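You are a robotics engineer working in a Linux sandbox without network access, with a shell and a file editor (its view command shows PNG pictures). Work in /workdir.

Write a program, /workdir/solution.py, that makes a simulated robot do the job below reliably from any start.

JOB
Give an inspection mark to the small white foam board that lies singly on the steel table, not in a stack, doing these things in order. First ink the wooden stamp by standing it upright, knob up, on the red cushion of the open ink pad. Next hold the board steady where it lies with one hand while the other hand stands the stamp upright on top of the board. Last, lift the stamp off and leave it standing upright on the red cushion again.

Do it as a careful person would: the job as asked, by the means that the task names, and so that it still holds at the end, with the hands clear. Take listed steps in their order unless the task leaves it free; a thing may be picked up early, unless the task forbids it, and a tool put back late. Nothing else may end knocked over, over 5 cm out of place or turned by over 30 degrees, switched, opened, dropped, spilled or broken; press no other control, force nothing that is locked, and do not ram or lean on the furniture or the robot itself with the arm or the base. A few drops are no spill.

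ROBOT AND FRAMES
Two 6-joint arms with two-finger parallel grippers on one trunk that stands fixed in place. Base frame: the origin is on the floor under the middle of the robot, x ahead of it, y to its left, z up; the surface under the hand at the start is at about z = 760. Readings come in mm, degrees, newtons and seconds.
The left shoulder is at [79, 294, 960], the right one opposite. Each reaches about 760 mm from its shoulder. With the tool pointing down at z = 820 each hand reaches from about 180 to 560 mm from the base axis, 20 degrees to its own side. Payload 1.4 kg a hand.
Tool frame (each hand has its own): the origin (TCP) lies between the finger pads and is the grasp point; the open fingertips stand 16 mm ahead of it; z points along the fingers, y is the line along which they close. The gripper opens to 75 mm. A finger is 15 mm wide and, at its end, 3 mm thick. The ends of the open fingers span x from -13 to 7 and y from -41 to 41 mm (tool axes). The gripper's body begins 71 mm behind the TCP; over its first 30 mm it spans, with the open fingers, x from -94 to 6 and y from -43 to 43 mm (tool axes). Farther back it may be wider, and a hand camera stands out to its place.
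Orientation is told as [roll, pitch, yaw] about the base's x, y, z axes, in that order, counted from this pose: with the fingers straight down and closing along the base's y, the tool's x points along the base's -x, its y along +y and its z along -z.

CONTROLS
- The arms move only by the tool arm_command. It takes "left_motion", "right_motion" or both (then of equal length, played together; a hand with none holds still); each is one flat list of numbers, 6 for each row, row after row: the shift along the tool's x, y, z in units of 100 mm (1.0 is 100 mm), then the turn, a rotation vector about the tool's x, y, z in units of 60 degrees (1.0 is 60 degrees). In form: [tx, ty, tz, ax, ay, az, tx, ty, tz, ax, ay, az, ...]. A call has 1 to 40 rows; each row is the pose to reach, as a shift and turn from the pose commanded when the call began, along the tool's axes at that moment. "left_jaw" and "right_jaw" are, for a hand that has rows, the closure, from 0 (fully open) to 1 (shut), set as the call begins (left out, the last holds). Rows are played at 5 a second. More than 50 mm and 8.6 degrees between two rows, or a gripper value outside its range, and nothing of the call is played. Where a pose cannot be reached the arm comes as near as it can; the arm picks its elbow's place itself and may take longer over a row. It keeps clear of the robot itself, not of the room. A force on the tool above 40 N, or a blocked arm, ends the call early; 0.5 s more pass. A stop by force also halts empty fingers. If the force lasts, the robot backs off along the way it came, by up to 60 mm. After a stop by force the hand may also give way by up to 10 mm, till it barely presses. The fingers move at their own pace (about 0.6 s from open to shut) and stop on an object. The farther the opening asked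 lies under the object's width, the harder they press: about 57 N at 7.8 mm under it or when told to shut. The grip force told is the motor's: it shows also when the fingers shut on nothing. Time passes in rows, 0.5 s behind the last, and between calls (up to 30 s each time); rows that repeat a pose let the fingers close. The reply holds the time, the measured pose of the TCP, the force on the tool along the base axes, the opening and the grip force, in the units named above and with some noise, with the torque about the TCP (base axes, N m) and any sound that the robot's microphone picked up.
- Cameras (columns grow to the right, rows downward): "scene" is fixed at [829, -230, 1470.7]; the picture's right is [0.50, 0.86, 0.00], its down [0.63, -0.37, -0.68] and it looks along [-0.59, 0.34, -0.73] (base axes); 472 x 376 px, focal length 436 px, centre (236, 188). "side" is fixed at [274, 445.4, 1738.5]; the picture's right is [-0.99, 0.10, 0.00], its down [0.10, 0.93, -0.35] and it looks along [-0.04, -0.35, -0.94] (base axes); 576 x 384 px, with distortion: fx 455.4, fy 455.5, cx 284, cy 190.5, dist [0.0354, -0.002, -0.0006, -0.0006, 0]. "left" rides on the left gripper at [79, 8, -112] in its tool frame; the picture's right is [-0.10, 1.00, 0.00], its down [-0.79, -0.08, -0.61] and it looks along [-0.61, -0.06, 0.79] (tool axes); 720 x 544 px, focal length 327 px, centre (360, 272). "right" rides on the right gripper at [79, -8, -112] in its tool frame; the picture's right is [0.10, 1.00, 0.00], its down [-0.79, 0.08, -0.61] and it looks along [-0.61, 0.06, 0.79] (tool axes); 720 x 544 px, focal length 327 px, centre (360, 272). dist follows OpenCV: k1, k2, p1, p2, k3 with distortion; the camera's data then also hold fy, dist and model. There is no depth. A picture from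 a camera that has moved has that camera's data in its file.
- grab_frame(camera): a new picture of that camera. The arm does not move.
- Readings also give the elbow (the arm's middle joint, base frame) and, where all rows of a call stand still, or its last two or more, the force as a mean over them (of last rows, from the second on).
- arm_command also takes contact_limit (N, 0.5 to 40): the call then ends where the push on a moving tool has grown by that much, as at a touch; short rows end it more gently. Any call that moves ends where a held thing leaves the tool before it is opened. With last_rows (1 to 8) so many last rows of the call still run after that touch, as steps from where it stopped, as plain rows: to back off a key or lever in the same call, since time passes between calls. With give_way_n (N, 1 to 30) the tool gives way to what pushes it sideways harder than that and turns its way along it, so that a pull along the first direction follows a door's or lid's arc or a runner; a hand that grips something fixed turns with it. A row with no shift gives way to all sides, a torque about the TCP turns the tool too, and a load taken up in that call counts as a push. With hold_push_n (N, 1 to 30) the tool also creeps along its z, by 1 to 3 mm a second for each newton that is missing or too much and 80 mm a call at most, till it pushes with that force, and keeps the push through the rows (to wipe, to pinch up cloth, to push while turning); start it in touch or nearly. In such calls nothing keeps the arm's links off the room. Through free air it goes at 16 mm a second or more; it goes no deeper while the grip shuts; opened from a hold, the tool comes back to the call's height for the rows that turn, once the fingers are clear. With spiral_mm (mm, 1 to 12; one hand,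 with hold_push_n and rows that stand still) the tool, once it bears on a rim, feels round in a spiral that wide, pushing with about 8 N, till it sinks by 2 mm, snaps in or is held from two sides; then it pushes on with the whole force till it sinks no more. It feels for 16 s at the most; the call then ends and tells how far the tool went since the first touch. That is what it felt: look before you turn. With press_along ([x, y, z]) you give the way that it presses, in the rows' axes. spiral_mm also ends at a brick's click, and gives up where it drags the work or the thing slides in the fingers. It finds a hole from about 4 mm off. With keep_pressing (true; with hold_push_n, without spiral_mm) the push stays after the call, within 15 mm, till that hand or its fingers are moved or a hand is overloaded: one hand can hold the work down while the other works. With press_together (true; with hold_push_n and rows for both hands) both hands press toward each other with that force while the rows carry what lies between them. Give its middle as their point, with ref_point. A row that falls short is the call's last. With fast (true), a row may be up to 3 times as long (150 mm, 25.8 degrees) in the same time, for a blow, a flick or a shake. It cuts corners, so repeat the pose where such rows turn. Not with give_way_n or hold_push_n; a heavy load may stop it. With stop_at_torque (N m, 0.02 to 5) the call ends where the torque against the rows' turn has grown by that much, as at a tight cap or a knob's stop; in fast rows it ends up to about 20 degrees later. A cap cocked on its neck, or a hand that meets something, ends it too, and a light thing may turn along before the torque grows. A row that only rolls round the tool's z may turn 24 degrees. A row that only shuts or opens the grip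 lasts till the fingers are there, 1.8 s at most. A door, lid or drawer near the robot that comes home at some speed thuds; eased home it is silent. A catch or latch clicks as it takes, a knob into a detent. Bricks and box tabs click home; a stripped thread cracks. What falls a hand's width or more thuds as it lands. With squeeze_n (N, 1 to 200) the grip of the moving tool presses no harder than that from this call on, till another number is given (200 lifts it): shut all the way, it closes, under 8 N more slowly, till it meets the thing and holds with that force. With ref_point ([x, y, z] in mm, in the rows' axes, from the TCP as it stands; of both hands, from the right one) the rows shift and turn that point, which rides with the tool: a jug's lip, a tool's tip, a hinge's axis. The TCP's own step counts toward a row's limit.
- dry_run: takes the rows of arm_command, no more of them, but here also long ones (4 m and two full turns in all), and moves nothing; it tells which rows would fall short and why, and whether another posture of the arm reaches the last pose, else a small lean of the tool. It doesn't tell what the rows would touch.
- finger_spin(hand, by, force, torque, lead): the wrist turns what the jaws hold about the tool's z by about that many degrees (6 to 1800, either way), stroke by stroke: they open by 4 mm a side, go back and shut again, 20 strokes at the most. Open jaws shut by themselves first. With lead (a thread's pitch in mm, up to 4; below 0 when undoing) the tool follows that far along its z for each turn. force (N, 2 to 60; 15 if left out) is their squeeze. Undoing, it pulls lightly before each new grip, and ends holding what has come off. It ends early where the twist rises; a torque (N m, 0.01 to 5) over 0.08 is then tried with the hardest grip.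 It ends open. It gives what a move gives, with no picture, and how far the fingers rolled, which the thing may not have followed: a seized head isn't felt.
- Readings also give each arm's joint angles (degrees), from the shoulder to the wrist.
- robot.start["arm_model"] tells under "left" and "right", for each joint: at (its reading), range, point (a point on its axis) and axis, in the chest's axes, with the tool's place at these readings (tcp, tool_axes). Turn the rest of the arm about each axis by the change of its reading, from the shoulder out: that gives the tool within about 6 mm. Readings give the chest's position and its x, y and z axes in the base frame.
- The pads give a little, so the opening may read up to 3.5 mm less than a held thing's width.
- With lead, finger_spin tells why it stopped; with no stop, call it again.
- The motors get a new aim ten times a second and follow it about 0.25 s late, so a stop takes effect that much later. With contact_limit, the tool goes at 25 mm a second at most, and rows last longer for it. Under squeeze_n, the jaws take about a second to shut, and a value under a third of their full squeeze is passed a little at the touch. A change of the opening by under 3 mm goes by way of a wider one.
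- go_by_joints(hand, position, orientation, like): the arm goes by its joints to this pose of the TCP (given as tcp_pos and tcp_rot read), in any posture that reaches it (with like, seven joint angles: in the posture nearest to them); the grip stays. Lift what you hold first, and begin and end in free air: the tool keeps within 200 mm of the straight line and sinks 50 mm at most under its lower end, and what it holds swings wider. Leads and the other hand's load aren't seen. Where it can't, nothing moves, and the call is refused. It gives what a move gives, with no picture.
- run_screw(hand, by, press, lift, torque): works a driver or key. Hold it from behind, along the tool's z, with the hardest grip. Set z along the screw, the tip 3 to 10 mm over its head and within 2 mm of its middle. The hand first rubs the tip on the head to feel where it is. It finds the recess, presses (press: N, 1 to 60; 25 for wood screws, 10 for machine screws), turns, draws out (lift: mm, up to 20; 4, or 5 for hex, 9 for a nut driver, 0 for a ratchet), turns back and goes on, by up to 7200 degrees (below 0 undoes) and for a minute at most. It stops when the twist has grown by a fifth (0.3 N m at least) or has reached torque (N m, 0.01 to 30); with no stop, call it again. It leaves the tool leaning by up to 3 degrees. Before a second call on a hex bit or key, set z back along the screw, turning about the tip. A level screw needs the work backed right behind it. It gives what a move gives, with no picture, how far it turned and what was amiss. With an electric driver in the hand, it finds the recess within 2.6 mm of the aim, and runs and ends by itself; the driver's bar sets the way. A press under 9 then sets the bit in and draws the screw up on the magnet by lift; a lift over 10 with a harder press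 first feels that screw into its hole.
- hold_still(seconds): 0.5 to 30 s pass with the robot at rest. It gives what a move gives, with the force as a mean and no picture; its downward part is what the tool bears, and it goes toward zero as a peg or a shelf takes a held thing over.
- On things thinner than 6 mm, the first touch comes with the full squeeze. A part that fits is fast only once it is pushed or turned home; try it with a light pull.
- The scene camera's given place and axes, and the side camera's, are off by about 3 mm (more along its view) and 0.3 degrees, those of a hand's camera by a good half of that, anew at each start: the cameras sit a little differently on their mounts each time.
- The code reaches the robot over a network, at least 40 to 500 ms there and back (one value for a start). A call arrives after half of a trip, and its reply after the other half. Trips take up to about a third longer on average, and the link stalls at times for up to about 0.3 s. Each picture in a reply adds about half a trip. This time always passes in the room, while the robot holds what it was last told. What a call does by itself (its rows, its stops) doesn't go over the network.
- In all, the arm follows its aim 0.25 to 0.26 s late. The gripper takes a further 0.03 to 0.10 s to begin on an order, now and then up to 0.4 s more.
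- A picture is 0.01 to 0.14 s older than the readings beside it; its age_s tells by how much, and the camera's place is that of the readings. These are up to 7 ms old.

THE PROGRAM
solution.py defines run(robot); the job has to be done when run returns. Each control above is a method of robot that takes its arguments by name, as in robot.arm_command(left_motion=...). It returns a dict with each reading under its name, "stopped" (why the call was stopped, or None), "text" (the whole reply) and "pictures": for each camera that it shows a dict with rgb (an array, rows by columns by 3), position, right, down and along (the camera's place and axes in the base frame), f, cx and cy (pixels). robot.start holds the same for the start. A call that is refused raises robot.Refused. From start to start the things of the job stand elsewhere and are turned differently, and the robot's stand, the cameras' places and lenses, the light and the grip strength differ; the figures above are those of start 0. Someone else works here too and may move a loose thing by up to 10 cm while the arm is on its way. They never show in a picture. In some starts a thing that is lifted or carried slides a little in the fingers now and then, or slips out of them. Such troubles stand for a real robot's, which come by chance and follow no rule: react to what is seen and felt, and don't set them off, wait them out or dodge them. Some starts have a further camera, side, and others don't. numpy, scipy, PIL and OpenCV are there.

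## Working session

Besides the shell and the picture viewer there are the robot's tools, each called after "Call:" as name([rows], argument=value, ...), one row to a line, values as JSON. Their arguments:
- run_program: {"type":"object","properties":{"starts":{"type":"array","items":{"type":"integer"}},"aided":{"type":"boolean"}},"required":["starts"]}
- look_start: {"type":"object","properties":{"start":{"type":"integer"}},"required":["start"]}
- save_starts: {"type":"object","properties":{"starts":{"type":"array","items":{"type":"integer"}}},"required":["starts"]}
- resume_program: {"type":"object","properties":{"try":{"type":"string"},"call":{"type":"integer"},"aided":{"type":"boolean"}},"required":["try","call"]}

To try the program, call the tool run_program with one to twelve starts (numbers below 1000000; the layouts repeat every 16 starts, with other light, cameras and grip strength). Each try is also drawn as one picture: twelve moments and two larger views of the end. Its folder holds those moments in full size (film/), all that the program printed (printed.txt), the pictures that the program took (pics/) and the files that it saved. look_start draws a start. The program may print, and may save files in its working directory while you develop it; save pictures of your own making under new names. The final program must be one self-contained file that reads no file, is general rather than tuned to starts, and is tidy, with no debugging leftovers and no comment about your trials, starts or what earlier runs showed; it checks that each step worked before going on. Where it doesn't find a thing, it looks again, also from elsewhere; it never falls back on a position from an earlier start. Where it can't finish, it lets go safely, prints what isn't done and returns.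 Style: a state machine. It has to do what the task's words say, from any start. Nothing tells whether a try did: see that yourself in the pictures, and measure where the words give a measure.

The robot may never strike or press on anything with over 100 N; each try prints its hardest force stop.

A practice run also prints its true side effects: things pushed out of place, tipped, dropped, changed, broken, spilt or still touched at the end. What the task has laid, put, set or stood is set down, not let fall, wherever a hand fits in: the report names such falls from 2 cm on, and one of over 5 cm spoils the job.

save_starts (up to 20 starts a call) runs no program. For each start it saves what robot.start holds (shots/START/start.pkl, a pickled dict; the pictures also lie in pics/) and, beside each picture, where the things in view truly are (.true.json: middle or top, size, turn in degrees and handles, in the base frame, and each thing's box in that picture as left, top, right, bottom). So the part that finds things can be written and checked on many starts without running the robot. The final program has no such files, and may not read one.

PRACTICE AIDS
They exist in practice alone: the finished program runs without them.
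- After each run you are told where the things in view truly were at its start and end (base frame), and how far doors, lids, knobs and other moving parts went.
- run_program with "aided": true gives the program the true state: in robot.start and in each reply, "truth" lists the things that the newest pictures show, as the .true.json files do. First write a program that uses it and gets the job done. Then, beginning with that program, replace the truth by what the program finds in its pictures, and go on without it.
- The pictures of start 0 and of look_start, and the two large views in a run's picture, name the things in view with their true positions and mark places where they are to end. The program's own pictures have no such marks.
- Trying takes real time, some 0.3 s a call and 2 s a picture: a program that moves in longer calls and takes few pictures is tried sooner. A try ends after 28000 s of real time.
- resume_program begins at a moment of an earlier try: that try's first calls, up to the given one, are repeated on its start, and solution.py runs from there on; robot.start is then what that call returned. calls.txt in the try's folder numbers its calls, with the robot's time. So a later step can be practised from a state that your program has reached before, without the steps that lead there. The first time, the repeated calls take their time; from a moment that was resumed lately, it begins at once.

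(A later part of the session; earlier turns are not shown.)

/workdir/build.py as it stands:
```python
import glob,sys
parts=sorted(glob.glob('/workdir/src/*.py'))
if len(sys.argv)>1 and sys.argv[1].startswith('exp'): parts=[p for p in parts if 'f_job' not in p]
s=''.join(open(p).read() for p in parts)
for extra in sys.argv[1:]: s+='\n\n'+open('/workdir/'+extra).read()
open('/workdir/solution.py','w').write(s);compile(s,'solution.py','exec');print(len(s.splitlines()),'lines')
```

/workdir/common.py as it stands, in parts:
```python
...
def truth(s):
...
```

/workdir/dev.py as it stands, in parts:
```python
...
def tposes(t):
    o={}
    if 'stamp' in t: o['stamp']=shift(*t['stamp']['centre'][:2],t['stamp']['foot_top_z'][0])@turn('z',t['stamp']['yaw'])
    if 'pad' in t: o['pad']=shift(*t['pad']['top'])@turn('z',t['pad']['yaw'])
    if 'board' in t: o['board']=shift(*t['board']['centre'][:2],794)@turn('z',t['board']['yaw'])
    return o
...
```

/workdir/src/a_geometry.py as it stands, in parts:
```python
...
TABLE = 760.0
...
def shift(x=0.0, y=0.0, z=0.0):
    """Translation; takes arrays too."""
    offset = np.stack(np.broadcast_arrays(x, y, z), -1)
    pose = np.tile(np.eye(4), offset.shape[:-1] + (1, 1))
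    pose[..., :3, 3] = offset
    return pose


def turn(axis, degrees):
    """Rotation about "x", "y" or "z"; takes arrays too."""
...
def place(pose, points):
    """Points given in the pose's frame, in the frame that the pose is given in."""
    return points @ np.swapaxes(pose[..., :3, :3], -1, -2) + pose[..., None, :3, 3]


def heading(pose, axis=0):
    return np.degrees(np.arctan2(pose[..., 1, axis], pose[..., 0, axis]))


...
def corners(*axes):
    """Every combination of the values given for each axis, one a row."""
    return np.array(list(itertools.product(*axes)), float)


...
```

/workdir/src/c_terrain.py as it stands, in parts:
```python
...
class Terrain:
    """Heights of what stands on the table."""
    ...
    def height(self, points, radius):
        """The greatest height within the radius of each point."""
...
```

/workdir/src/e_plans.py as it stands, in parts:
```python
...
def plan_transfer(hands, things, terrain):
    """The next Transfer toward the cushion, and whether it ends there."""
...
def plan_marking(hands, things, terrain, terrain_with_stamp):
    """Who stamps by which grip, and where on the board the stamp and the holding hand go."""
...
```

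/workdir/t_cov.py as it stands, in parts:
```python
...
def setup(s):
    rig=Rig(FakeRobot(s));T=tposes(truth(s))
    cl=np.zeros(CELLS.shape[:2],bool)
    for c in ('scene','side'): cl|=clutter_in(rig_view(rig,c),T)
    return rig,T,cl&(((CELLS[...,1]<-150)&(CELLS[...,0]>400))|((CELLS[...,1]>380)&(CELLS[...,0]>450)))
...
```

```bash
cd /workdir && cat > t_mix.py <<'EOF'
from t_cov import *
ALL=[tposes(truth(s)) for s in range(16)]
def mix(s):
    rig,T0,cl=setup(s);rng=np.random.default_rng(100+s);out=[]
    while len(out)<6:
        T={}
        for n in ('pad','stamp','board'):
            P=ALL[rng.integers(16)][n];T[n]=shift(*(P[:2,3]+rng.normal(0,20,2)),P[2,3])@turn('z',heading(P)+(rng.normal(0,15) if n=='pad' else rng.uniform(0,360)))
        if rng.random()<.5:
            a=rng.uniform(0,6.3);T['board']=shift(*rng.uniform(55,95)*np.array([np.cos(a),np.sin(a)]))@T['board']
        ring=place(T['board'],corners(np.linspace(-86,86,9),np.linspace(-62,62,7),(0,)))
        if (Terrain({'pad':T['pad'],'stamp':T['stamp']},cl).height(ring,1)>TABLE).any(): continue
        if Terrain({'pad':T['pad']},cl).height(T['stamp'][:3,3],45)>TABLE: continue
        r='';tag=f"{T['pad'][:2,3].round().astype(int)}{T['board'][:2,3].round().astype(int)}"
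        try:
            for i in range(3):
                ter=Terrain(T,cl,['stamp']);tr,last=plan_transfer(rig.hands,T,ter);T['stamp']=tr.goal;r+=f'{tr.hand.name[0]}{tr.cost:.0f},'
                if last: break
            m=plan_marking(rig.hands,T,ter,Terrain(T,cl));r+=f'{m.stamper.name[0]}{m.cost:.0f}'
            if m.cost>8: r+=tag
        except Setback: r+='FAIL'+tag
        out.append(r)
    print(s,*out,sep='  ',flush=True)
if __name__=='__main__':
    for s,T in enumerate(ALL): print(s,*(f"{n} {T[n][:2,3]} {heading(T[n]):.0f}" for n in T))
    Pool(2).map(mix,range(16),1)
EOF
time python t_mix.py
```

```text
0 stamp [221.0 -30.0] 1 pad [ 307.0  349.0] -102 board [443.0 -60.0] 117
1 stamp [445.0 -92.0] 5 pad [ 377.0  333.0] 111 board [ 531.0   86.0] -162
2 stamp [ 392.0 -122.0] 90 pad [ 454.0  217.0] -5 board [ 501.0   18.0] 95
3 stamp [ 332.0   33.0] 33 pad [ 289.0  178.0] -1 board [555.0 -12.0] -15
4 stamp [ 399.0 -188.0] -61 pad [ 406.0  181.0] 99 board [ 601.0   16.0] 56
5 stamp [327.0 -67.0] 104 pad [ 283.0  274.0] -100 board [475.0 -54.0] 41
6 stamp [ 291.0 -136.0] -89 pad [ 290.0  237.0] -48 board [ 342.0    8.0] -48
7 stamp [251.0 -32.0] -93 pad [ 381.0  232.0] -11 board [ 368.0   63.0] -75
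8 stamp [339.0 -83.0] -145 pad [ 348.0  233.0] 155 board [ 449.0   26.0] 171
9 stamp [ 269.0 -109.0] -159 pad [ 321.0   32.0] 26 board [536.0 -35.0] 147
10 stamp [ 314.0 -274.0] 112 pad [ 380.0   50.0] 56 board [ 571.0   50.0] -167
11 stamp [ 434.0 -161.0] 15 pad [ 390.0  252.0] -38 board [ 421.0   15.0] -25
12 stamp [ 290.0 -143.0] 156 pad [ 357.0  263.0] -129 board [446.0 -55.0] 139
13 stamp [395.0 -15.0] -92 pad [ 414.0  201.0] -96 board [550.0  -4.0] 140
14 stamp [ 387.0 -210.0] 141 pad [ 262.0  211.0] -78 board [ 531.0 -106.0] -100
15 stamp [ 357.0 -186.0] 89 pad [ 419.0  249.0] 81 board [ 496.0 -132.0] -104
0  l0,l2  l0,l3  l0,l3  l0,l3  l1,l2  l0,l11[ 358  270][ 627 -101]
1  l0,l3  l0,l3  l0,l4  l0,l3  l0,l1  l0,l3
3  l0,l3  l0,l2  r0,l3  l2,l2  l0,l4  l0,l2
2  r0,l2  l0,l4  l0,l2  l0,l6  l1,l2  l0,l3
5  l0,l2  l0,l2  l0,l4  l0,l4  l0,l4  l0,l2
4  l0,l3  l0,l2  l0,l2  r0,l3  l0,l4  l0,l4
7  l0,l3  l0,l2  l0,l3  l0,l2  l0,l3  l0,l2
6  l0,l2  l0,l3  l0,l1  l0,l3  l0,l3  l0,l3
9  l0,l6  l0,r4  l0,l2  l0,l3  l0,l3  l0,l3
8  l0,l2  l7,l0,l4  l0,l3  l0,l3  l0,l3  l0,l1
10  r0,l3  l0,l1  l0,l2  l0,l3  l1,l3  r0,l3
11  l0,l3  l0,l4  l0,l2  l0,l2  l0,l4  l0,l4
12  l0,l2  l1,l3  l0,l2  r0,l3  l0,l3  l0,r6
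13  l0,l2  l0,l5  l0,l2  l0,l3  l0,r5  l1,l3
14  l0,l3  l0,l2  l0,l3  l0,l4  l0,l2  l0,l3
15  r0,l4  l0,l3  l0,l3  l1,l2  l0,l2  l0,l3
real	3m57.995s
user	7m18.793s
sys	0m1.338s
```

```bash
cd /workdir && time python t_basin.py 013 014 017 019 022 2>&1 | tail -30; python t_fixed.py 2>&1 | tail -8
```

```text
stamp 346 elev [ 15.0  34.2  49.1] q [ 71.2  86.8  95.9] miss mm [ 0.5  3.1  9.8] deg [ 0.3  1.5  5.5] moved 1 bad 9 t 0.53
    013_start13 9 [ 63.8   1.0   8.9   7.1   0.0   0.4   0.7]
    013_start13 9 [ 63.8   1.0   9.1   7.1   0.0   0.4   0.7]
    022_start13 65 [ 23.2   0.7  15.3  12.1   1.0   1.9   0.8]
    022_start3 36 [ 64.8   0.8   8.8   2.6   0.0   2.5   0.9]
    022_start3 36 [ 64.8   0.9   8.2   0.8   0.0   1.9   0.9]
    022_start6 129 [ 73.8   0.9  10.4   1.0   0.0   0.5   0.9]
    022_start6 129 [ 73.8   0.9   8.7   3.9   0.0   0.3   0.9]
    022_start9 62 [ 15.0   0.9  11.1   0.6   0.0   0.5   0.9]
    022_start9 62 [ 15.0   0.9  11.5   0.2   0.0   0.3   0.9]
pad 110 elev [ 33.9  42.0  50.6] q [ 63.7  74.5  84.3] miss mm [ 1.8  3.6  4.4] deg [ 0.8  2.3  3.1] moved 0 bad 0 t 0.42
board 146 elev [ 11.5  18.4  33.2] q [ 76.5  88.0  95.1] miss mm [  0.5   4.0  22.5] deg [ 0.1  2.3  6.6] moved 0 bad 10 t 0.32
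    013_start11 29 [ 63.7   1.0  21.6   4.8   0.0   0.3   0.8]
    013_start11 29 [ 63.7   1.0  21.5   4.8   0.0   0.3   0.8]
    013_start11 32 [ 52.5   0.9  23.2   8.0   0.0   0.4   0.8]
    013_start11 32 [ 52.5   0.9  23.4   8.0   0.0   0.4   0.8]
    013_start15 30 [ 58.5   1.0  10.1   3.2   0.0   0.3   0.9]
    013_start15 30 [ 58.5   1.0  10.3   3.1   0.0   0.3   0.9]
    013_start15 33 [ 50.3   1.0   8.6   3.4   0.0   0.3   0.8]
    013_start15 33 [ 50.3   1.0   8.6   3.4   0.0   0.3   0.8]
    013_start7 29 [ 59.1   1.0  10.3   3.0   0.0   0.5   0.9]
    013_start7 29 [ 59.1   1.0   9.9   3.0   0.0   0.5   0.9]
real	2m38.878s
user	4m59.690s
sys	0m1.527s
```

```bash
cd /workdir && python build.py dbg.py && cat sm.py
```

```text
1674 lines
import sys,glob,re
pat=re.compile(sys.argv[2]) if len(sys.argv)>2 else re.compile('SETBACK|STOPPED|SOUND')
for r in sorted(glob.glob(f'runs/{sys.argv[1]}*')):
    L=open(r+'/dbg.txt').read().splitlines();print('##',r,' '.join(l.split('== ')[1] for l in L if '== ' in l))
    for l in L:
        if pat.search(l): print(re.sub(' +',' ',l).replace('[ ','[')[:230])
```

Call:
run_program(starts=[25,26,27,28,29,30,31,32], aided=true)

```text
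start 25: the program ran to its end; ended at 304 s after 138 calls; force stops 0; side effects: none; picture: runs/025_start25/film.png
truly, at the start (base frame, mm): inspection stamp middle [269.0, -109.0, 798.0], turned -159.0 degrees; ink pad top [321.0, 32.0, 774.0], turned 26.0 degrees; white foam block middle [536.0, -35.0, 777.0], turned 147.0 degrees; ink pad middle [305.0, 65.0, 768.0], turned 26.0 degrees; count key middle [489.0, -308.0, 797.0], slid to -0.0 (shut 0.0, open 5.0); zero key middle [489.0, -347.0, 797.0], slid to -0.0 (shut 0.0, open 5.0); tally counter middle [505.0, -325.0, 783.0], turned -90.0 degrees; second hooked bottom flap middle [530.0, 356.0, 773.0], turned to 2.5 degrees (shut 90.0, open 0.0); second hooked bottom flap middle [543.0, 358.0, 789.0], turned to 3.7 degrees (shut 90.0, open 0.0); second hooked bottom flap middle [541.0, 360.0, 786.0], turned to 3.5 degrees (shut 90.0, open 0.0); second hooked bottom flap middle [532.0, 358.0, 770.0], turned to 2.2 degrees (shut 90.0, open 0.0); second hooked bottom flap middle [540.0, 362.0, 783.0], turned to 2.7 degrees (shut 90.0, open 0.0); second hooked bottom flap middle [539.0, 363.0, 779.0], turned to 2.5 degrees (shut 90.0, open 0.0); second hooked bottom flap middle [534.0, 360.0, 767.0], turned to 2.0 degrees (shut 90.0, open 0.0); second hooked bottom flap middle [538.0, 365.0, 776.0], turned to 2.3 degrees (shut 90.0, open 0.0); second hooked bottom flap middle [559.0, 357.0, 791.0], turned to 2.5 degrees (shut 90.0, open 0.0)
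truly, at the end (base frame, mm): inspection stamp middle [327.0, 30.0, 812.0], turned -153.0 degrees; ink pad top [324.0, 32.0, 774.0], turned 27.0 degrees; white foam block middle [528.0, -85.0, 777.0], turned 148.0 degrees; zero key middle [489.0, -347.0, 797.0], slid to -0.0 (shut 0.0, open 5.0); count key middle [489.0, -308.0, 797.0], slid to -0.0 (shut 0.0, open 5.0); tally counter middle [505.0, -325.0, 783.0], turned -90.0 degrees; bottom tongue flap middle [539.0, 380.0, 791.0], turned to -3.5 degrees (shut 90.0, open 0.0); bottom tongue flap middle [537.0, 381.0, 788.0], turned to -3.8 degrees (shut 90.0, open 0.0); bottom tongue flap middle [536.0, 383.0, 785.0], turned to -3.2 degrees (shut 90.0, open 0.0); bottom tongue flap middle [528.0, 378.0, 775.0], turned to -2.6 degrees (shut 90.0, open 0.0); bottom tongue flap middle [535.0, 385.0, 781.0], turned to -2.5 degrees (shut 90.0, open 0.0); bottom tongue flap middle [534.0, 386.0, 778.0], turned to -2.3 degrees (shut 90.0, open 0.0); second hooked bottom flap middle [530.0, 356.0, 773.0], turned to 2.5 degrees (shut 90.0, open 0.0); second hooked bottom flap middle [543.0, 358.0, 789.0], turned to 3.7 degrees (shut 90.0, open 0.0); bottom tongue flap middle [552.0, 378.0, 794.0], turned to -3.7 degrees (shut 90.0, open 0.0); bottom tongue flap middle [562.0, 381.0, 797.0], turned to -3.7 degrees (shut 90.0, open 0.0)
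truly, parts that move: count key slides from 0 (shut) to 5 (open) mm: -0 at the start, -0 to -0 on the way, -0 at the end; zero key slides from 0 (shut) to 5 (open) mm: -0 at the start, -0 to -0 on the way, -0 at the end; second hooked bottom flap turns from 90 (shut) to 0 (open) degrees: 2.5 at the start, 2.5 to 2.5 on the way, 2.5 at the end; second hooked bottom flap turns from 90 (shut) to 0 (open) degrees: 3.7 at the start, 3.7 to 3.7 on the way, 3.7 at the end; second hooked bottom flap turns from 90 (shut) to 0 (open) degrees: 3.5 at the start, 3.5 to 3.5 on the way, 3.5 at the end; second hooked bottom flap turns from 90 (shut) to 0 (open) degrees: 2.2 at the start, 2.2 to 2.2 on the way, 2.2 at the end; second hooked bottom flap turns from 90 (shut) to 0 (open) degrees: 2.7 at the start, 2.7 to 2.7 on the way, 2.7 at the end; second hooked bottom flap turns from 90 (shut) to 0 (open) degrees: 2.5 at the start, 2.5 to 2.5 on the way, 2.5 at the end
Could not stand the stamp on the held board: the left arm stopped short: a row was out of reach.
The board is marked, and the stamp stands on its cushion.

start 26: the program ran to its end; ended at 151 s after 74 calls; force stops 0; side effects: none; picture: runs/025_start26/film.png
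truly, at the start (base frame, mm): inspection stamp middle [314.0, -274.0, 798.0], turned 112.0 degrees; ink pad top [380.0, 50.0, 774.0], turned 56.0 degrees; white foam block middle [571.0, 50.0, 777.0], turned -167.0 degrees; ink pad middle [350.0, 71.0, 768.0], turned 56.0 degrees; count key middle [489.0, -258.0, 797.0], slid to -0.0 (shut 0.0, open 5.0); zero key middle [489.0, -297.0, 797.0], slid to -0.0 (shut 0.0, open 5.0); tally counter middle [505.0, -275.0, 783.0], turned -90.0 degrees; second hooked bottom flap middle [530.0, 406.0, 773.0], turned to 2.5 degrees (shut 90.0, open 0.0); second hooked bottom flap middle [543.0, 408.0, 789.0], turned to 3.7 degrees (shut 90.0, open 0.0); second hooked bottom flap middle [541.0, 410.0, 786.0], turned to 3.5 degrees (shut 90.0, open 0.0); second hooked bottom flap middle [532.0, 408.0, 770.0], turned to 2.2 degrees (shut 90.0, open 0.0); second hooked bottom flap middle [540.0, 412.0, 783.0], turned to 2.7 degrees (shut 90.0, open 0.0); second hooked bottom flap middle [539.0, 413.0, 779.0], turned to 2.5 degrees (shut 90.0, open 0.0); second hooked bottom flap middle [559.0, 407.0, 791.0], turned to 2.5 degrees (shut 90.0, open 0.0); second hooked bottom flap middle [534.0, 410.0, 767.0], turned to 2.0 degrees (shut 90.0, open 0.0); second hooked bottom flap middle [538.0, 415.0, 776.0], turned to 2.3 degrees (shut 90.0, open 0.0)
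truly, at the end (base frame, mm): inspection stamp middle [376.0, 52.0, 812.0], turned -125.0 degrees; ink pad top [380.0, 51.0, 774.0], turned 56.0 degrees; white foam block middle [572.0, 49.0, 777.0], turned -168.0 degrees; zero key middle [489.0, -297.0, 797.0], slid to -0.0 (shut 0.0, open 5.0); count key middle [489.0, -258.0, 797.0], slid to -0.0 (shut 0.0, open 5.0); check scale tare button middle [496.0, -511.0, 779.0], slid to -0.0 (shut 0.0, open 2.0); bottom tongue flap middle [539.0, 430.0, 791.0], turned to -3.5 degrees (shut 90.0, open 0.0); bottom tongue flap middle [528.0, 428.0, 775.0], turned to -2.6 degrees (shut 90.0, open 0.0); second hooked bottom flap middle [530.0, 406.0, 773.0], turned to 2.5 degrees (shut 90.0, open 0.0); second hooked bottom flap middle [543.0, 408.0, 789.0], turned to 3.7 degrees (shut 90.0, open 0.0); tally counter middle [505.0, -275.0, 783.0], turned -90.0 degrees; bottom tongue flap middle [552.0, 428.0, 794.0], turned to -3.7 degrees (shut 90.0, open 0.0); second hooked bottom flap middle [559.0, 407.0, 791.0], turned to 2.5 degrees (shut 90.0, open 0.0); bottom tongue flap middle [565.0, 424.0, 800.0], turned to -3.5 degrees (shut 90.0, open 0.0); bottom tongue flap middle [562.0, 431.0, 797.0], turned to -3.7 degrees (shut 90.0, open 0.0); second hooked bottom flap middle [573.0, 403.0, 798.0], turned to 3.6 degrees (shut 90.0, open 0.0)
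truly, parts that move: count key slides from 0 (shut) to 5 (open) mm: -0 at the start, -0 to -0 on the way, -0 at the end; zero key slides from 0 (shut) to 5 (open) mm: -0 at the start, -0 to -0 on the way, -0 at the end; second hooked bottom flap turns from 90 (shut) to 0 (open) degrees: 2.5 at the start, 2.5 to 2.5 on the way, 2.5 at the end; second hooked bottom flap turns from 90 (shut) to 0 (open) degrees: 3.7 at the start, 3.7 to 3.7 on the way, 3.7 at the end; second hooked bottom flap turns from 90 (shut) to 0 (open) degrees: 3.5 at the start, 3.5 to 3.5 on the way, 3.5 at the end; second hooked bottom flap turns from 90 (shut) to 0 (open) degrees: 2.2 at the start, 2.2 to 2.2 on the way, 2.2 at the end; second hooked bottom flap turns from 90 (shut) to 0 (open) degrees: 2.7 at the start, 2.7 to 2.7 on the way, 2.7 at the end; second hooked bottom flap turns from 90 (shut) to 0 (open) degrees: 2.5 at the start, 2.5 to 2.5 on the way, 2.5 at the end
The board is marked, and the stamp stands on its cushion.

start 27: the program ran to its end; ended at 167 s after 94 calls; force stops 0; side effects: none; picture: runs/025_start27/film.png
truly, at the start (base frame, mm): inspection stamp middle [434.0, -161.0, 798.0], turned 15.0 degrees; ink pad top [390.0, 252.0, 774.0], turned -38.0 degrees; white foam block middle [421.0, 15.0, 777.0], turned -25.0 degrees; ink pad middle [412.0, 281.0, 768.0], turned -38.0 degrees; check scale tare button middle [496.0, -510.0, 779.0], slid to -0.0 (shut 0.0, open 2.0); zero key middle [489.0, -297.0, 797.0], slid to -0.0 (shut 0.0, open 5.0); count key middle [489.0, -258.0, 797.0], slid to -0.0 (shut 0.0, open 5.0); gold label sticker middle [495.0, -595.0, 760.0], turned -90.0 degrees; tally counter middle [505.0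, -275.0, 783.0], turned -90.0 degrees; gold label sticker middle [495.0, -635.0, 760.0], turned -90.0 degrees; gold label sticker middle [535.0, -595.0, 760.0], turned -90.0 degrees; check scale middle [585.0, -460.0, 769.0], turned -93.0 degrees; sticker backing card middle [535.0, -615.0, 760.0], turned -90.0 degrees; gold label sticker middle [535.0, -635.0, 760.0], turned -90.0 degrees; gold label sticker middle [575.0, -595.0, 760.0], turned -90.0 degrees; second hooked bottom flap middle [530.0, 406.0, 773.0], turned to 2.5 degrees (shut 90.0, open 0.0)
truly, at the end (base frame, mm): inspection stamp middle [388.0, 250.0, 812.0], turned 142.0 degrees; ink pad top [391.0, 252.0, 774.0], turned -38.0 degrees; white foam block middle [419.0, 12.0, 777.0], turned -25.0 degrees; ink pad middle [413.0, 280.0, 768.0], turned -38.0 degrees; zero key middle [489.0, -297.0, 797.0], slid to -0.0 (shut 0.0, open 5.0); count key middle [489.0, -258.0, 797.0], slid to -0.0 (shut 0.0, open 5.0); bottom tongue flap middle [539.0, 430.0, 791.0], turned to -3.5 degrees (shut 90.0, open 0.0); bottom tongue flap middle [537.0, 431.0, 788.0], turned to -3.8 degrees (shut 90.0, open 0.0); check scale tare button middle [496.0, -510.0, 779.0], slid to -0.0 (shut 0.0, open 2.0); bottom tongue flap middle [528.0, 428.0, 775.0], turned to -2.6 degrees (shut 90.0, open 0.0); second hooked bottom flap middle [530.0, 406.0, 773.0], turned to 2.5 degrees (shut 90.0, open 0.0); bottom tongue flap middle [536.0, 433.0, 785.0], turned to -3.2 degrees (shut 90.0, open 0.0); second hooked bottom flap middle [543.0, 408.0, 789.0], turned to 3.7 degrees (shut 90.0, open 0.0); second hooked bottom flap middle [541.0, 410.0, 786.0], turned to 3.5 degrees (shut 90.0, open 0.0); bottom tongue flap middle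 [535.0, 435.0, 781.0], turned to -2.5 degrees (shut 90.0, open 0.0); second hooked bottom flap middle [540.0, 412.0, 783.0], turned to 2.7 degrees (shut 90.0, open 0.0)
truly, parts that move: check scale tare button slides from 0 (shut) to 2 (open) mm: -0 at the start, -0 to -0 on the way, -0 at the end; zero key slides from 0 (shut) to 5 (open) mm: -0 at the start, -0 to -0 on the way, -0 at the end; count key slides from 0 (shut) to 5 (open) mm: -0 at the start, -0 to -0 on the way, -0 at the end; second hooked bottom flap turns from 90 (shut) to 0 (open) degrees: 2.5 at the start, 2.5 to 2.5 on the way, 2.5 at the end; bottom tongue flap turns from 90 (shut) to 0 (open) degrees: -3.5 at the start, -3.5 to -3.5 on the way, -3.5 at the end; bottom tongue flap turns from 90 (shut) to 0 (open) degrees: -3.8 at the start, -3.8 to -3.8 on the way, -3.8 at the end; bottom tongue flap turns from 90 (shut) to 0 (open) degrees: -2.6 at the start, -2.6 to -2.6 on the way, -2.6 at the end; second hooked bottom flap turns from 90 (shut) to 0 (open) degrees: 2.5 at the start, 2.5 to 2.5 on the way, 2.5 at the end
Could not leave the stamp on the cushion: the left arm stopped short: a row was out of reach.
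Could not free the hands: the left arm stopped short: a row was out of reach.
The board is marked, and the stamp stands on its cushion.

start 28: the program ran to its end; ended at 161 s after 83 calls; force stops 0; side effects: none; picture: runs/025_start28/film.png
truly, at the start (base frame, mm): inspection stamp middle [290.0, -143.0, 798.0], turned 156.0 degrees; ink pad top [357.0, 263.0, 774.0], turned -129.0 degrees; white foam block middle [446.0, -55.0, 777.0], turned 139.0 degrees; count key middle [439.0, -308.0, 797.0], slid to -0.0 (shut 0.0, open 5.0); ink pad middle [385.0, 240.0, 768.0], turned -129.0 degrees; zero key middle [439.0, -347.0, 797.0], slid to -0.0 (shut 0.0, open 5.0); tally counter middle [455.0, -325.0, 783.0], turned -90.0 degrees; second hooked bottom flap middle [493.0, 358.0, 789.0], turned to 3.7 degrees (shut 90.0, open 0.0); second hooked bottom flap middle [491.0, 360.0, 786.0], turned to 3.5 degrees (shut 90.0, open 0.0); second hooked bottom flap middle [480.0, 356.0, 773.0], turned to 2.5 degrees (shut 90.0, open 0.0); second hooked bottom flap middle [490.0, 362.0, 783.0], turned to 2.7 degrees (shut 90.0, open 0.0); second hooked bottom flap middle [508.0, 357.0, 791.0], turned to 2.5 degrees (shut 90.0, open 0.0); second hooked bottom flap middle [482.0, 358.0, 770.0], turned to 2.2 degrees (shut 90.0, open 0.0); second hooked bottom flap middle [489.0, 363.0, 779.0], turned to 2.5 degrees (shut 90.0, open 0.0); second hooked bottom flap middle [523.0, 353.0, 798.0], turned to 3.6 degrees (shut 90.0, open 0.0); bottom tongue flap middle [489.0, 380.0, 791.0], turned to -3.5 degrees (shut 90.0, open 0.0)
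truly, at the end (base frame, mm): inspection stamp middle [359.0, 264.0, 812.0], turned -130.0 degrees; ink pad top [363.0, 264.0, 774.0], turned -130.0 degrees; white foam block middle [522.0, -103.0, 777.0], turned 141.0 degrees; zero key middle [439.0, -347.0, 797.0], slid to -0.0 (shut 0.0, open 5.0); count key middle [439.0, -308.0, 797.0], slid to -0.0 (shut 0.0, open 5.0); tally counter middle [455.0, -325.0, 783.0], turned -90.0 degrees; ink pad middle [390.0, 240.0, 768.0], turned -130.0 degrees; bottom tongue flap middle [489.0, 380.0, 791.0], turned to -3.5 degrees (shut 90.0, open 0.0); bottom tongue flap middle [487.0, 381.0, 788.0], turned to -3.8 degrees (shut 90.0, open 0.0); bottom tongue flap middle [486.0, 383.0, 785.0], turned to -3.2 degrees (shut 90.0, open 0.0); bottom tongue flap middle [485.0, 385.0, 781.0], turned to -2.5 degrees (shut 90.0, open 0.0); bottom tongue flap middle [478.0, 378.0, 775.0], turned to -2.6 degrees (shut 90.0, open 0.0); bottom tongue flap middle [484.0, 386.0, 778.0], turned to -2.3 degrees (shut 90.0, open 0.0); second hooked bottom flap middle [493.0, 358.0, 789.0], turned to 3.7 degrees (shut 90.0, open 0.0); second hooked bottom flap middle [491.0, 360.0, 786.0], turned to 3.5 degrees (shut 90.0, open 0.0); bottom tongue flap middle [502.0, 378.0, 794.0], turned to -3.7 degrees (shut 90.0, open 0.0)
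truly, parts that move: count key slides from 0 (shut) to 5 (open) mm: -0 at the start, -0 to -0 on the way, -0 at the end; zero key slides from 0 (shut) to 5 (open) mm: -0 at the start, -0 to -0 on the way, -0 at the end; second hooked bottom flap turns from 90 (shut) to 0 (open) degrees: 3.7 at the start, 3.7 to 3.7 on the way, 3.7 at the end; second hooked bottom flap turns from 90 (shut) to 0 (open) degrees: 3.5 at the start, 3.5 to 3.5 on the way, 3.5 at the end; second hooked bottom flap turns from 90 (shut) to 0 (open) degrees: 2.5 at the start, 2.5 to 2.5 on the way, 2.5 at the end; second hooked bottom flap turns from 90 (shut) to 0 (open) degrees: 2.7 at the start, 2.7 to 2.7 on the way, 2.7 at the end; second hooked bottom flap turns from 90 (shut) to 0 (open) degrees: 2.5 at the start, 2.5 to 2.5 on the way, 2.5 at the end; second hooked bottom flap turns from 90 (shut) to 0 (open) degrees: 2.2 at the start, 2.2 to 2.2 on the way, 2.2 at the end
The board is marked, and the stamp stands on its cushion.

start 29: the program ran to its end; ended at 138 s after 78 calls; force stops 0; side effects: none; picture: runs/025_start29/film.png
truly, at the start (base frame, mm): inspection stamp middle [395.0, -15.0, 798.0], turned -92.0 degrees; ink pad top [414.0, 201.0, 774.0], turned -96.0 degrees; white foam block middle [550.0, -4.0, 777.0], turned 140.0 degrees; ink pad middle [450.0, 197.0, 768.0], turned -96.0 degrees; check scale tare button middle [496.0, -511.0, 779.0], slid to -0.0 (shut 0.0, open 2.0); zero key middle [489.0, -297.0, 797.0], slid to -0.0 (shut 0.0, open 5.0); count key middle [489.0, -258.0, 797.0], slid to -0.0 (shut 0.0, open 5.0); gold label sticker middle [495.0, -595.0, 760.0], turned -90.0 degrees; tally counter middle [505.0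, -275.0, 783.0], turned -90.0 degrees; gold label sticker middle [495.0, -635.0, 760.0], turned -90.0 degrees; gold label sticker middle [535.0, -595.0, 760.0], turned -90.0 degrees; check scale middle [585.0, -460.0, 769.0], turned -93.0 degrees; sticker backing card middle [535.0, -615.0, 760.0], turned -90.0 degrees; gold label sticker middle [535.0, -635.0, 760.0], turned -90.0 degrees; gold label sticker middle [575.0, -595.0, 760.0], turned -90.0 degrees; gold label sticker middle [575.0, -635.0, 760.0], turned -90.0 degrees
truly, at the end (base frame, mm): inspection stamp middle [415.0, 197.0, 812.0], turned -95.0 degrees; ink pad top [418.0, 198.0, 774.0], turned -95.0 degrees; white foam block middle [550.0, -4.0, 777.0], turned 140.0 degrees; zero key middle [489.0, -297.0, 797.0], slid to -0.0 (shut 0.0, open 5.0); count key middle [489.0, -258.0, 797.0], slid to -0.0 (shut 0.0, open 5.0); bottom tongue flap middle [539.0, 430.0, 791.0], turned to -3.5 degrees (shut 90.0, open 0.0); bottom tongue flap middle [537.0, 431.0, 788.0], turned to -3.8 degrees (shut 90.0, open 0.0); check scale tare button middle [496.0, -511.0, 779.0], slid to -0.0 (shut 0.0, open 2.0); bottom tongue flap middle [528.0, 428.0, 775.0], turned to -2.6 degrees (shut 90.0, open 0.0); second hooked bottom flap middle [530.0, 406.0, 773.0], turned to 2.5 degrees (shut 90.0, open 0.0); second hooked bottom flap middle [543.0, 408.0, 789.0], turned to 3.7 degrees (shut 90.0, open 0.0); tally counter middle [505.0, -275.0, 783.0], turned -90.0 degrees; bottom tongue flap middle [552.0, 428.0, 794.0], turned to -3.7 degrees (shut 90.0, open 0.0); ink pad middle [454.0, 195.0, 768.0], turned -95.0 degrees; second hooked bottom flap middle [559.0, 407.0, 791.0], turned to 2.5 degrees (shut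 90.0, open 0.0); bottom tongue flap middle [565.0, 424.0, 800.0], turned to -3.5 degrees (shut 90.0, open 0.0)
truly, parts that move: check scale tare button slides from 0 (shut) to 2 (open) mm: -0 at the start, -0 to -0 on the way, -0 at the end; zero key slides from 0 (shut) to 5 (open) mm: -0 at the start, -0 to -0 on the way, -0 at the end; count key slides from 0 (shut) to 5 (open) mm: -0 at the start, -0 to -0 on the way, -0 at the end; bottom tongue flap turns from 90 (shut) to 0 (open) degrees: -3.5 at the start, -3.5 to -3.5 on the way, -3.5 at the end; bottom tongue flap turns from 90 (shut) to 0 (open) degrees: -3.8 at the start, -3.8 to -3.8 on the way, -3.8 at the end; bottom tongue flap turns from 90 (shut) to 0 (open) degrees: -2.6 at the start, -2.6 to -2.6 on the way, -2.6 at the end; bottom tongue flap turns from 90 (shut) to 0 (open) degrees: -3.2 at the start, -3.2 to -3.2 on the way, -3.2 at the end; second hooked bottom flap turns from 90 (shut) to 0 (open) degrees: 2.5 at the start, 2.5 to 2.5 on the way, 2.5 at the end
The board is marked, and the stamp stands on its cushion.

start 30: the program ran to its end; ended at 152 s after 78 calls; force stops 0; side effects: none; picture: runs/025_start30/film.png
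truly, at the start (base frame, mm): inspection stamp middle [387.0, -210.0, 798.0], turned 141.0 degrees; ink pad top [262.0, 211.0, 774.0], turned -78.0 degrees; white foam block middle [531.0, -106.0, 777.0], turned -100.0 degrees; count key middle [489.0, -258.0, 797.0], slid to -0.0 (shut 0.0, open 5.0); zero key middle [489.0, -297.0, 797.0], slid to -0.0 (shut 0.0, open 5.0); tally counter middle [505.0, -275.0, 783.0], turned -90.0 degrees; ink pad middle [297.0, 219.0, 768.0], turned -78.0 degrees; check scale tare button middle [496.0, -510.0, 779.0], slid to -0.0 (shut 0.0, open 2.0); check scale middle [585.0, -460.0, 769.0], turned -93.0 degrees
truly, at the end (base frame, mm): inspection stamp middle [262.0, 208.0, 812.0], turned 102.0 degrees; ink pad top [265.0, 209.0, 774.0], turned -78.0 degrees; white foam block middle [529.0, -106.0, 777.0], turned -100.0 degrees; ink pad middle [300.0, 217.0, 768.0], turned -78.0 degrees; zero key middle [489.0, -297.0, 797.0], slid to -0.0 (shut 0.0, open 5.0); count key middle [489.0, -258.0, 797.0], slid to -0.0 (shut 0.0, open 5.0); bottom tongue flap middle [539.0, 430.0, 791.0], turned to -3.5 degrees (shut 90.0, open 0.0); bottom tongue flap middle [537.0, 431.0, 788.0], turned to -3.8 degrees (shut 90.0, open 0.0); check scale tare button middle [496.0, -510.0, 779.0], slid to -0.0 (shut 0.0, open 2.0); bottom tongue flap middle [528.0, 428.0, 775.0], turned to -2.6 degrees (shut 90.0, open 0.0); second hooked bottom flap middle [530.0, 406.0, 773.0], turned to 2.5 degrees (shut 90.0, open 0.0); bottom tongue flap middle [536.0, 433.0, 785.0], turned to -3.2 degrees (shut 90.0, open 0.0); second hooked bottom flap middle [543.0, 408.0, 789.0], turned to 3.7 degrees (shut 90.0, open 0.0); second hooked bottom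 flap middle [541.0, 410.0, 786.0], turned to 3.5 degrees (shut 90.0, open 0.0); bottom tongue flap middle [535.0, 435.0, 781.0], turned to -2.5 degrees (shut 90.0, open 0.0); bottom tongue flap middle [534.0, 436.0, 778.0], turned to -2.3 degrees (shut 90.0, open 0.0)
truly, parts that move: count key slides from 0 (shut) to 5 (open) mm: -0 at the start, -0 to -0 on the way, -0 at the end; zero key slides from 0 (shut) to 5 (open) mm: -0 at the start, -0 to -0 on the way, -0 at the end; check scale tare button slides from 0 (shut) to 2 (open) mm: -0 at the start, -0 to -0 on the way, -0 at the end; bottom tongue flap turns from 90 (shut) to 0 (open) degrees: -3.5 at the start, -3.5 to -3.5 on the way, -3.5 at the end; bottom tongue flap turns from 90 (shut) to 0 (open) degrees: -3.8 at the start, -3.8 to -3.8 on the way, -3.8 at the end; bottom tongue flap turns from 90 (shut) to 0 (open) degrees: -2.6 at the start, -2.6 to -2.6 on the way, -2.6 at the end; second hooked bottom flap turns from 90 (shut) to 0 (open) degrees: 2.5 at the start, 2.5 to 2.5 on the way, 2.5 at the end; bottom tongue flap turns from 90 (shut) to 0 (open) degrees: -3.2 at the start, -3.2 to -3.2 on the way, -3.2 at the end
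The board is marked, and the stamp stands on its cushion.

start 31: the program ran to its end; ended at 152 s after 78 calls; force stops 0; side effects: none; picture: runs/025_start31/film.png
truly, at the start (base frame, mm): inspection stamp middle [357.0, -186.0, 798.0], turned 89.0 degrees; ink pad top [419.0, 249.0, 774.0], turned 81.0 degrees; white foam block middle [496.0, -132.0, 777.0], turned -104.0 degrees; count key middle [489.0, -258.0, 797.0], slid to -0.0 (shut 0.0, open 5.0); zero key middle [489.0, -297.0, 797.0], slid to -0.0 (shut 0.0, open 5.0); tally counter middle [505.0, -275.0, 783.0], turned -90.0 degrees; ink pad middle [383.0, 255.0, 768.0], turned 81.0 degrees; check scale tare button middle [496.0, -511.0, 779.0], slid to -0.0 (shut 0.0, open 2.0); check scale middle [585.0, -460.0, 769.0], turned -93.0 degrees
truly, at the end (base frame, mm): inspection stamp middle [422.0, 252.0, 812.0], turned 81.0 degrees; ink pad top [423.0, 249.0, 774.0], turned 80.0 degrees; white foam block middle [497.0, -133.0, 777.0], turned -104.0 degrees; ink pad middle [388.0, 255.0, 768.0], turned 80.0 degrees; zero key middle [489.0, -297.0, 797.0], slid to -0.0 (shut 0.0, open 5.0); count key middle [489.0, -258.0, 797.0], slid to -0.0 (shut 0.0, open 5.0); bottom tongue flap middle [539.0, 430.0, 791.0], turned to -3.5 degrees (shut 90.0, open 0.0); bottom tongue flap middle [537.0, 431.0, 788.0], turned to -3.8 degrees (shut 90.0, open 0.0); check scale tare button middle [496.0, -511.0, 779.0], slid to -0.0 (shut 0.0, open 2.0); bottom tongue flap middle [528.0, 428.0, 775.0], turned to -2.6 degrees (shut 90.0, open 0.0); second hooked bottom flap middle [530.0, 406.0, 773.0], turned to 2.5 degrees (shut 90.0, open 0.0); bottom tongue flap middle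 [536.0, 433.0, 785.0], turned to -3.2 degrees (shut 90.0, open 0.0); second hooked bottom flap middle [543.0, 408.0, 789.0], turned to 3.7 degrees (shut 90.0, open 0.0); second hooked bottom flap middle [541.0, 410.0, 786.0], turned to 3.5 degrees (shut 90.0, open 0.0); bottom tongue flap middle [535.0, 435.0, 781.0], turned to -2.5 degrees (shut 90.0, open 0.0); second hooked bottom flap middle [540.0, 412.0, 783.0], turned to 2.7 degrees (shut 90.0, open 0.0)
truly, parts that move: count key slides from 0 (shut) to 5 (open) mm: -0 at the start, -0 to -0 on the way, -0 at the end; zero key slides from 0 (shut) to 5 (open) mm: -0 at the start, -0 to -0 on the way, -0 at the end; check scale tare button slides from 0 (shut) to 2 (open) mm: -0 at the start, -0 to -0 on the way, -0 at the end; bottom tongue flap turns from 90 (shut) to 0 (open) degrees: -3.5 at the start, -3.5 to -3.5 on the way, -3.5 at the end; bottom tongue flap turns from 90 (shut) to 0 (open) degrees: -3.8 at the start, -3.8 to -3.8 on the way, -3.8 at the end; bottom tongue flap turns from 90 (shut) to 0 (open) degrees: -2.6 at the start, -2.6 to -2.6 on the way, -2.6 at the end; second hooked bottom flap turns from 90 (shut) to 0 (open) degrees: 2.5 at the start, 2.5 to 2.5 on the way, 2.5 at the end; bottom tongue flap turns from 90 (shut) to 0 (open) degrees: -3.2 at the start, -3.2 to -3.2 on the way, -3.2 at the end
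The board is marked, and the stamp stands on its cushion.

start 32: the program ran to its end; ended at 159 s after 78 calls; force stops 0; side effects: none; picture: runs/025_start32/film.png
truly, at the start (base frame, mm): inspection stamp middle [221.0, -30.0, 798.0], turned 1.0 degrees; ink pad top [307.0, 349.0, 774.0], turned -102.0 degrees; white foam block middle [443.0, -60.0, 777.0], turned 117.0 degrees; count key middle [439.0, -208.0, 797.0], slid to -0.0 (shut 0.0, open 5.0); zero key middle [439.0, -247.0, 797.0], slid to -0.0 (shut 0.0, open 5.0); tally counter middle [455.0, -225.0, 783.0], turned -90.0 degrees; ink pad middle [342.0, 342.0, 768.0], turned -102.0 degrees; second hooked bottom flap middle [493.0, 458.0, 789.0], turned to 3.7 degrees (shut 90.0, open 0.0); second hooked bottom flap middle [480.0, 456.0, 773.0], turned to 2.5 degrees (shut 90.0, open 0.0); second hooked bottom flap middle [491.0, 460.0, 786.0], turned to 3.5 degrees (shut 90.0, open 0.0); second hooked bottom flap middle [508.0, 457.0, 791.0], turned to 2.5 degrees (shut 90.0, open 0.0); second hooked bottom flap middle [490.0, 462.0, 783.0], turned to 2.7 degrees (shut 90.0, open 0.0); second hooked bottom flap middle [523.0, 453.0, 798.0], turned to 3.6 degrees (shut 90.0, open 0.0); second hooked bottom flap middle [489.0, 463.0, 779.0], turned to 2.5 degrees (shut 90.0, open 0.0); second hooked bottom flap middle [488.0, 465.0, 776.0], turned to 2.3 degrees (shut 90.0, open 0.0); second hooked bottom flap middle [520.0, 461.0, 795.0], turned to 3.2 degrees (shut 90.0, open 0.0)
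truly, at the end (base frame, mm): inspection stamp middle [308.0, 350.0, 812.0], turned 77.0 degrees; ink pad top [311.0, 352.0, 774.0], turned -102.0 degrees; white foam block middle [442.0, -61.0, 777.0], turned 117.0 degrees; ink pad middle [346.0, 345.0, 768.0], turned -102.0 degrees; check scale tare button middle [446.0, -460.0, 779.0], slid to -0.0 (shut 0.0, open 2.0); zero key middle [439.0, -247.0, 797.0], slid to -0.0 (shut 0.0, open 5.0); second hooked bottom flap middle [493.0, 458.0, 789.0], turned to 3.7 degrees (shut 90.0, open 0.0); second hooked bottom flap middle [491.0, 460.0, 786.0], turned to 3.5 degrees (shut 90.0, open 0.0); bottom tongue flap middle [489.0, 480.0, 791.0], turned to -3.5 degrees (shut 90.0, open 0.0); second hooked bottom flap middle [480.0, 456.0, 773.0], turned to 2.5 degrees (shut 90.0, open 0.0); bottom tongue flap middle [487.0, 481.0, 788.0], turned to -3.8 degrees (shut 90.0, open 0.0); second hooked bottom flap middle [490.0, 462.0, 783.0], turned to 2.7 degrees (shut 90.0, open 0.0); bottom tongue flap middle [486.0, 483.0, 785.0], turned to -3.2 degrees (shut 90.0, open 0.0); bottom tongue flap middle [478.0, 478.0, 775.0], turned to -2.6 degrees (shut 90.0, open 0.0); second hooked bottom flap middle [489.0, 463.0, 779.0], turned to 2.5 degrees (shut 90.0, open 0.0); second hooked bottom flap middle [482.0, 458.0, 770.0], turned to 2.2 degrees (shut 90.0, open 0.0)
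truly, parts that move: count key slides from 0 (shut) to 5 (open) mm: -0 at the start, -0 to -0 on the way, -0 at the end; zero key slides from 0 (shut) to 5 (open) mm: -0 at the start, -0 to -0 on the way, -0 at the end; second hooked bottom flap turns from 90 (shut) to 0 (open) degrees: 3.7 at the start, 3.7 to 3.7 on the way, 3.7 at the end; second hooked bottom flap turns from 90 (shut) to 0 (open) degrees: 2.5 at the start, 2.5 to 2.5 on the way, 2.5 at the end; second hooked bottom flap turns from 90 (shut) to 0 (open) degrees: 3.5 at the start, 3.5 to 3.5 on the way, 3.5 at the end; second hooked bottom flap turns from 90 (shut) to 0 (open) degrees: 2.5 at the start, 2.5 to 2.5 on the way, 2.5 at the end; second hooked bottom flap turns from 90 (shut) to 0 (open) degrees: 2.7 at the start, 2.7 to 2.7 on the way, 2.7 at the end; second hooked bottom flap turns from 90 (shut) to 0 (open) degrees: 3.6 at the start, 3.6 to 3.6 on the way, 3.6 at the end
The board is marked, and the stamp stands on its cushion.
```

```bash
cd /workdir && python sm.py 025; grep -n -B14 -A8 "SETBACK" runs/025_start25/dbg.txt | cut -c1-900
```

```text
## runs/025_start25 survey fetch ink hold hold mark recover survey fetch ink hold mark put_back survey
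[55 t 130] !! SETBACK mark the left arm stopped short: a row was out of reach
## runs/025_start26 survey fetch ink hold mark put_back survey
## runs/025_start27 survey fetch ink hold mark put_back recover recover survey fetch put_back survey
[61 t 106] !! SETBACK put_back the left arm stopped short: a row was out of reach
[63 t 110] !! SETBACK recover the left arm stopped short: a row was out of reach
## runs/025_start28 survey fetch ink hold hold mark put_back survey
## runs/025_start29 survey fetch ink hold mark put_back survey
## runs/025_start30 survey fetch ink hold mark put_back survey
## runs/025_start31 survey fetch fetch ink hold mark put_back survey
## runs/025_start32 survey fetch ink hold mark put_back survey
49-[ 44 t  113]     l travel [-0.3  1.0 -2.1  0.2  0.1 -0.0] q [-33.0  -0.0 127.0  25.0 -33.0  51.0]
50-[ 45 t  113]   find (45, 'left') stamp q0.96 [ 319.8   32.0  774.0] yaw 26 lean 0.2 err [ 7.6  5.7 -6.8  3.7  2.0 -2.0] 0.2s  | true [319.0, 38.0, 812.0] yaw -153.0 tilt 0 foot 774.0
51-[ 47 t  116]   find (47, 'left') stamp q0.89 [ 319.7   30.0  774.0] yaw 26 lean 0.1 err [ 7.7  6.8 -8.1  3.1  1.3 -2.0] 0.3s  | true [319.0, 38.0, 812.0] yaw -153.0 tilt 0 foot 774.0
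52-[ 48 t  118]     l glide [-1.3  0.2 -0.2 -0.0  0.0 -0.1] lag [-0.2  0.5 -0.6  0.4  0.3 -0.1] F [-4.8, 3.6, 0.5]
53-[ 48 t  118]     l settle [-1.3  0.2 -0.2 -0.0  0.0 -0.1]
54-[ 49 t  121]     l set_opening 0 26.9 35.1
55-[ 50 t  123]     l glide [-0.8  1.3 -1.0  0.4  0.2  0.1] lag [-0.1 -0.8 -0.4 -0.1 -0.1 -0.0] F [0.4, 0.5, -4.3]
56-[ 51 t  123]   held (51, 'left') q0.83 [ 318.8   31.5  793.1] yaw 27 lean 0.4 d [ 0.1 -0.2  0.0 -0.0 -0.2  0.4]  | true [317.0, 39.0, 831.0] yaw -152.0 tilt 0 foot 792.0
57-[ 53 t  127]   held (53, 'left') q0.88 [509.5 -67.9 816.8] yaw 55 lean 0.2 d [ 0.0  0.4  0.1 -0.1  0.1 -0.2]  | true [505.0, -62.0, 852.0] yaw -125.0 tilt 1 foot 813.0
58-[ 53 t  127]   pressed [-5.5  6.0 -3.8  0.6  0.2 -0.6]
59-[ 53 t  127]   foam (53, 'left') True 341 0.99  | true [527.0, -87.0, 771.0] yaw 147.0 tilt 0 foot 754.0
60-[ 54 t  129]     r bearing [-1.84, -0.44, 6.45]
61-[ 55 t  130]     failed l glide [-7.7  6.2 17.9  0.4  0.0 -1.3] lag [ 0.0  0.0  0.0  0.0  0.0  0.0] F [-5.6, 3.4, -1.1] q [-37.0  48.0  65.0  28.0 -17.0  20.0] cmd [-37.0  48.2  65.1  28.4 -17.3  20.4] | time: 130.1 ; left_tcp_pos: [502.2, -77.0, 881.9] ; left_tcp_rot: [-0.2, -41.4, -63.4] ; left_ft_force: [-5.6, 3.4, -1.1] ; left_wrist_torque: [-0.06, -0.09, 0.0] ; left_grip_width: 26.9 ; left_finger_force: 35.0 ; left_joint angles: [37.0, 48.2, 0.0, 65.1, 28.5, 72.7, -20.5] ; left_elbow: [232.6, 171.1, 1133.8] ; left hand out of reach, approached as far as the arm can: row 1 (row 1: the arm would meet the other arm; short by 5.0 mm and 1.0 degrees) ; right_tcp_pos: [545.3, -153.0, 796.9] ; right_tcp_rot: [0.5, -17.8, 7.9] ; right_ft_force: [-1.6, 0.4, 6.5] ; right_wrist_torque: [-0.05, 0.0, 0.0] ; right_grip_width: 0.2 ; right_finger_force: 0.1 ; right_joint angles: [16.8, 54.4, 0.0
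62-[ 55 t  130]     failed l settle [-7.7  6.2 17.9  0.4  0.0 -1.3] q [-37.0  48.0  65.0  28.0 -17.0  20.0] cmd [-37.0  48.2  65.1  28.4 -17.3  20.4] | time: 130.1 ; left_tcp_pos: [502.2, -77.0, 881.9] ; left_tcp_rot: [-0.2, -41.4, -63.4] ; left_ft_force: [-5.6, 3.4, -1.1] ; left_wrist_torque: [-0.06, -0.09, 0.0] ; left_grip_width: 26.9 ; left_finger_force: 35.0 ; left_joint angles: [37.0, 48.2, 0.0, 65.1, 28.5, 72.7, -20.5] ; left_elbow: [232.6, 171.1, 1133.8] ; left hand out of reach, approached as far as the arm can: row 1 (row 1: the arm would meet the other arm; short by 5.0 mm and 1.0 degrees) ; right_tcp_pos: [545.3, -153.0, 796.9] ; right_tcp_rot: [0.5, -17.8, 7.9] ; right_ft_force: [-1.6, 0.4, 6.5] ; right_wrist_torque: [-0.05, 0.0, 0.0] ; right_grip_width: 0.2 ; right_finger_force: 0.1 ; right_joint angles: [16.8, 54.4, 0.0, 66.6, 41.4, 92.2, 8.5] ; right_elbow: [285.2, -230.6,
63:[ 55 t  130] !! SETBACK mark the left arm stopped short: a row was out of reach
64-[ 55 t  130] == recover
65-[ 58 t  136]     l touch_down [  0.6   0.2 -12.5   0.2   0.1   0.2] F [-0.6, 0.6, 1.6]
66-[ 60 t  140]     l set_opening 62.0 62.3 0.1
67-[ 60 t  140] == survey
68-[ 60 t  140]     l set_opening 62.0 62.3 0.1
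69-[ 63 t  149]     l travel [-0.3 -0.4  1.6  0.4 -0.5 -0.1] q [ 20.0  -2.0 104.0  69.0  -0.0   5.0]
70-[ 64 t  151]     r glide [-0.1  0.6  1.5  0.0 -0.1 -0.2] lag [-0.0 -0.5 -0.5  0.2  0.1  0.0] F [9.7, 2.5, -0.3]
71-[ 66 t  157]     r travel [ 2.6 -0.4  2.2 -0.1 -0.4  0.2] q [-20.0  -1.0 103.0  70.0   1.0  -5.0]
```

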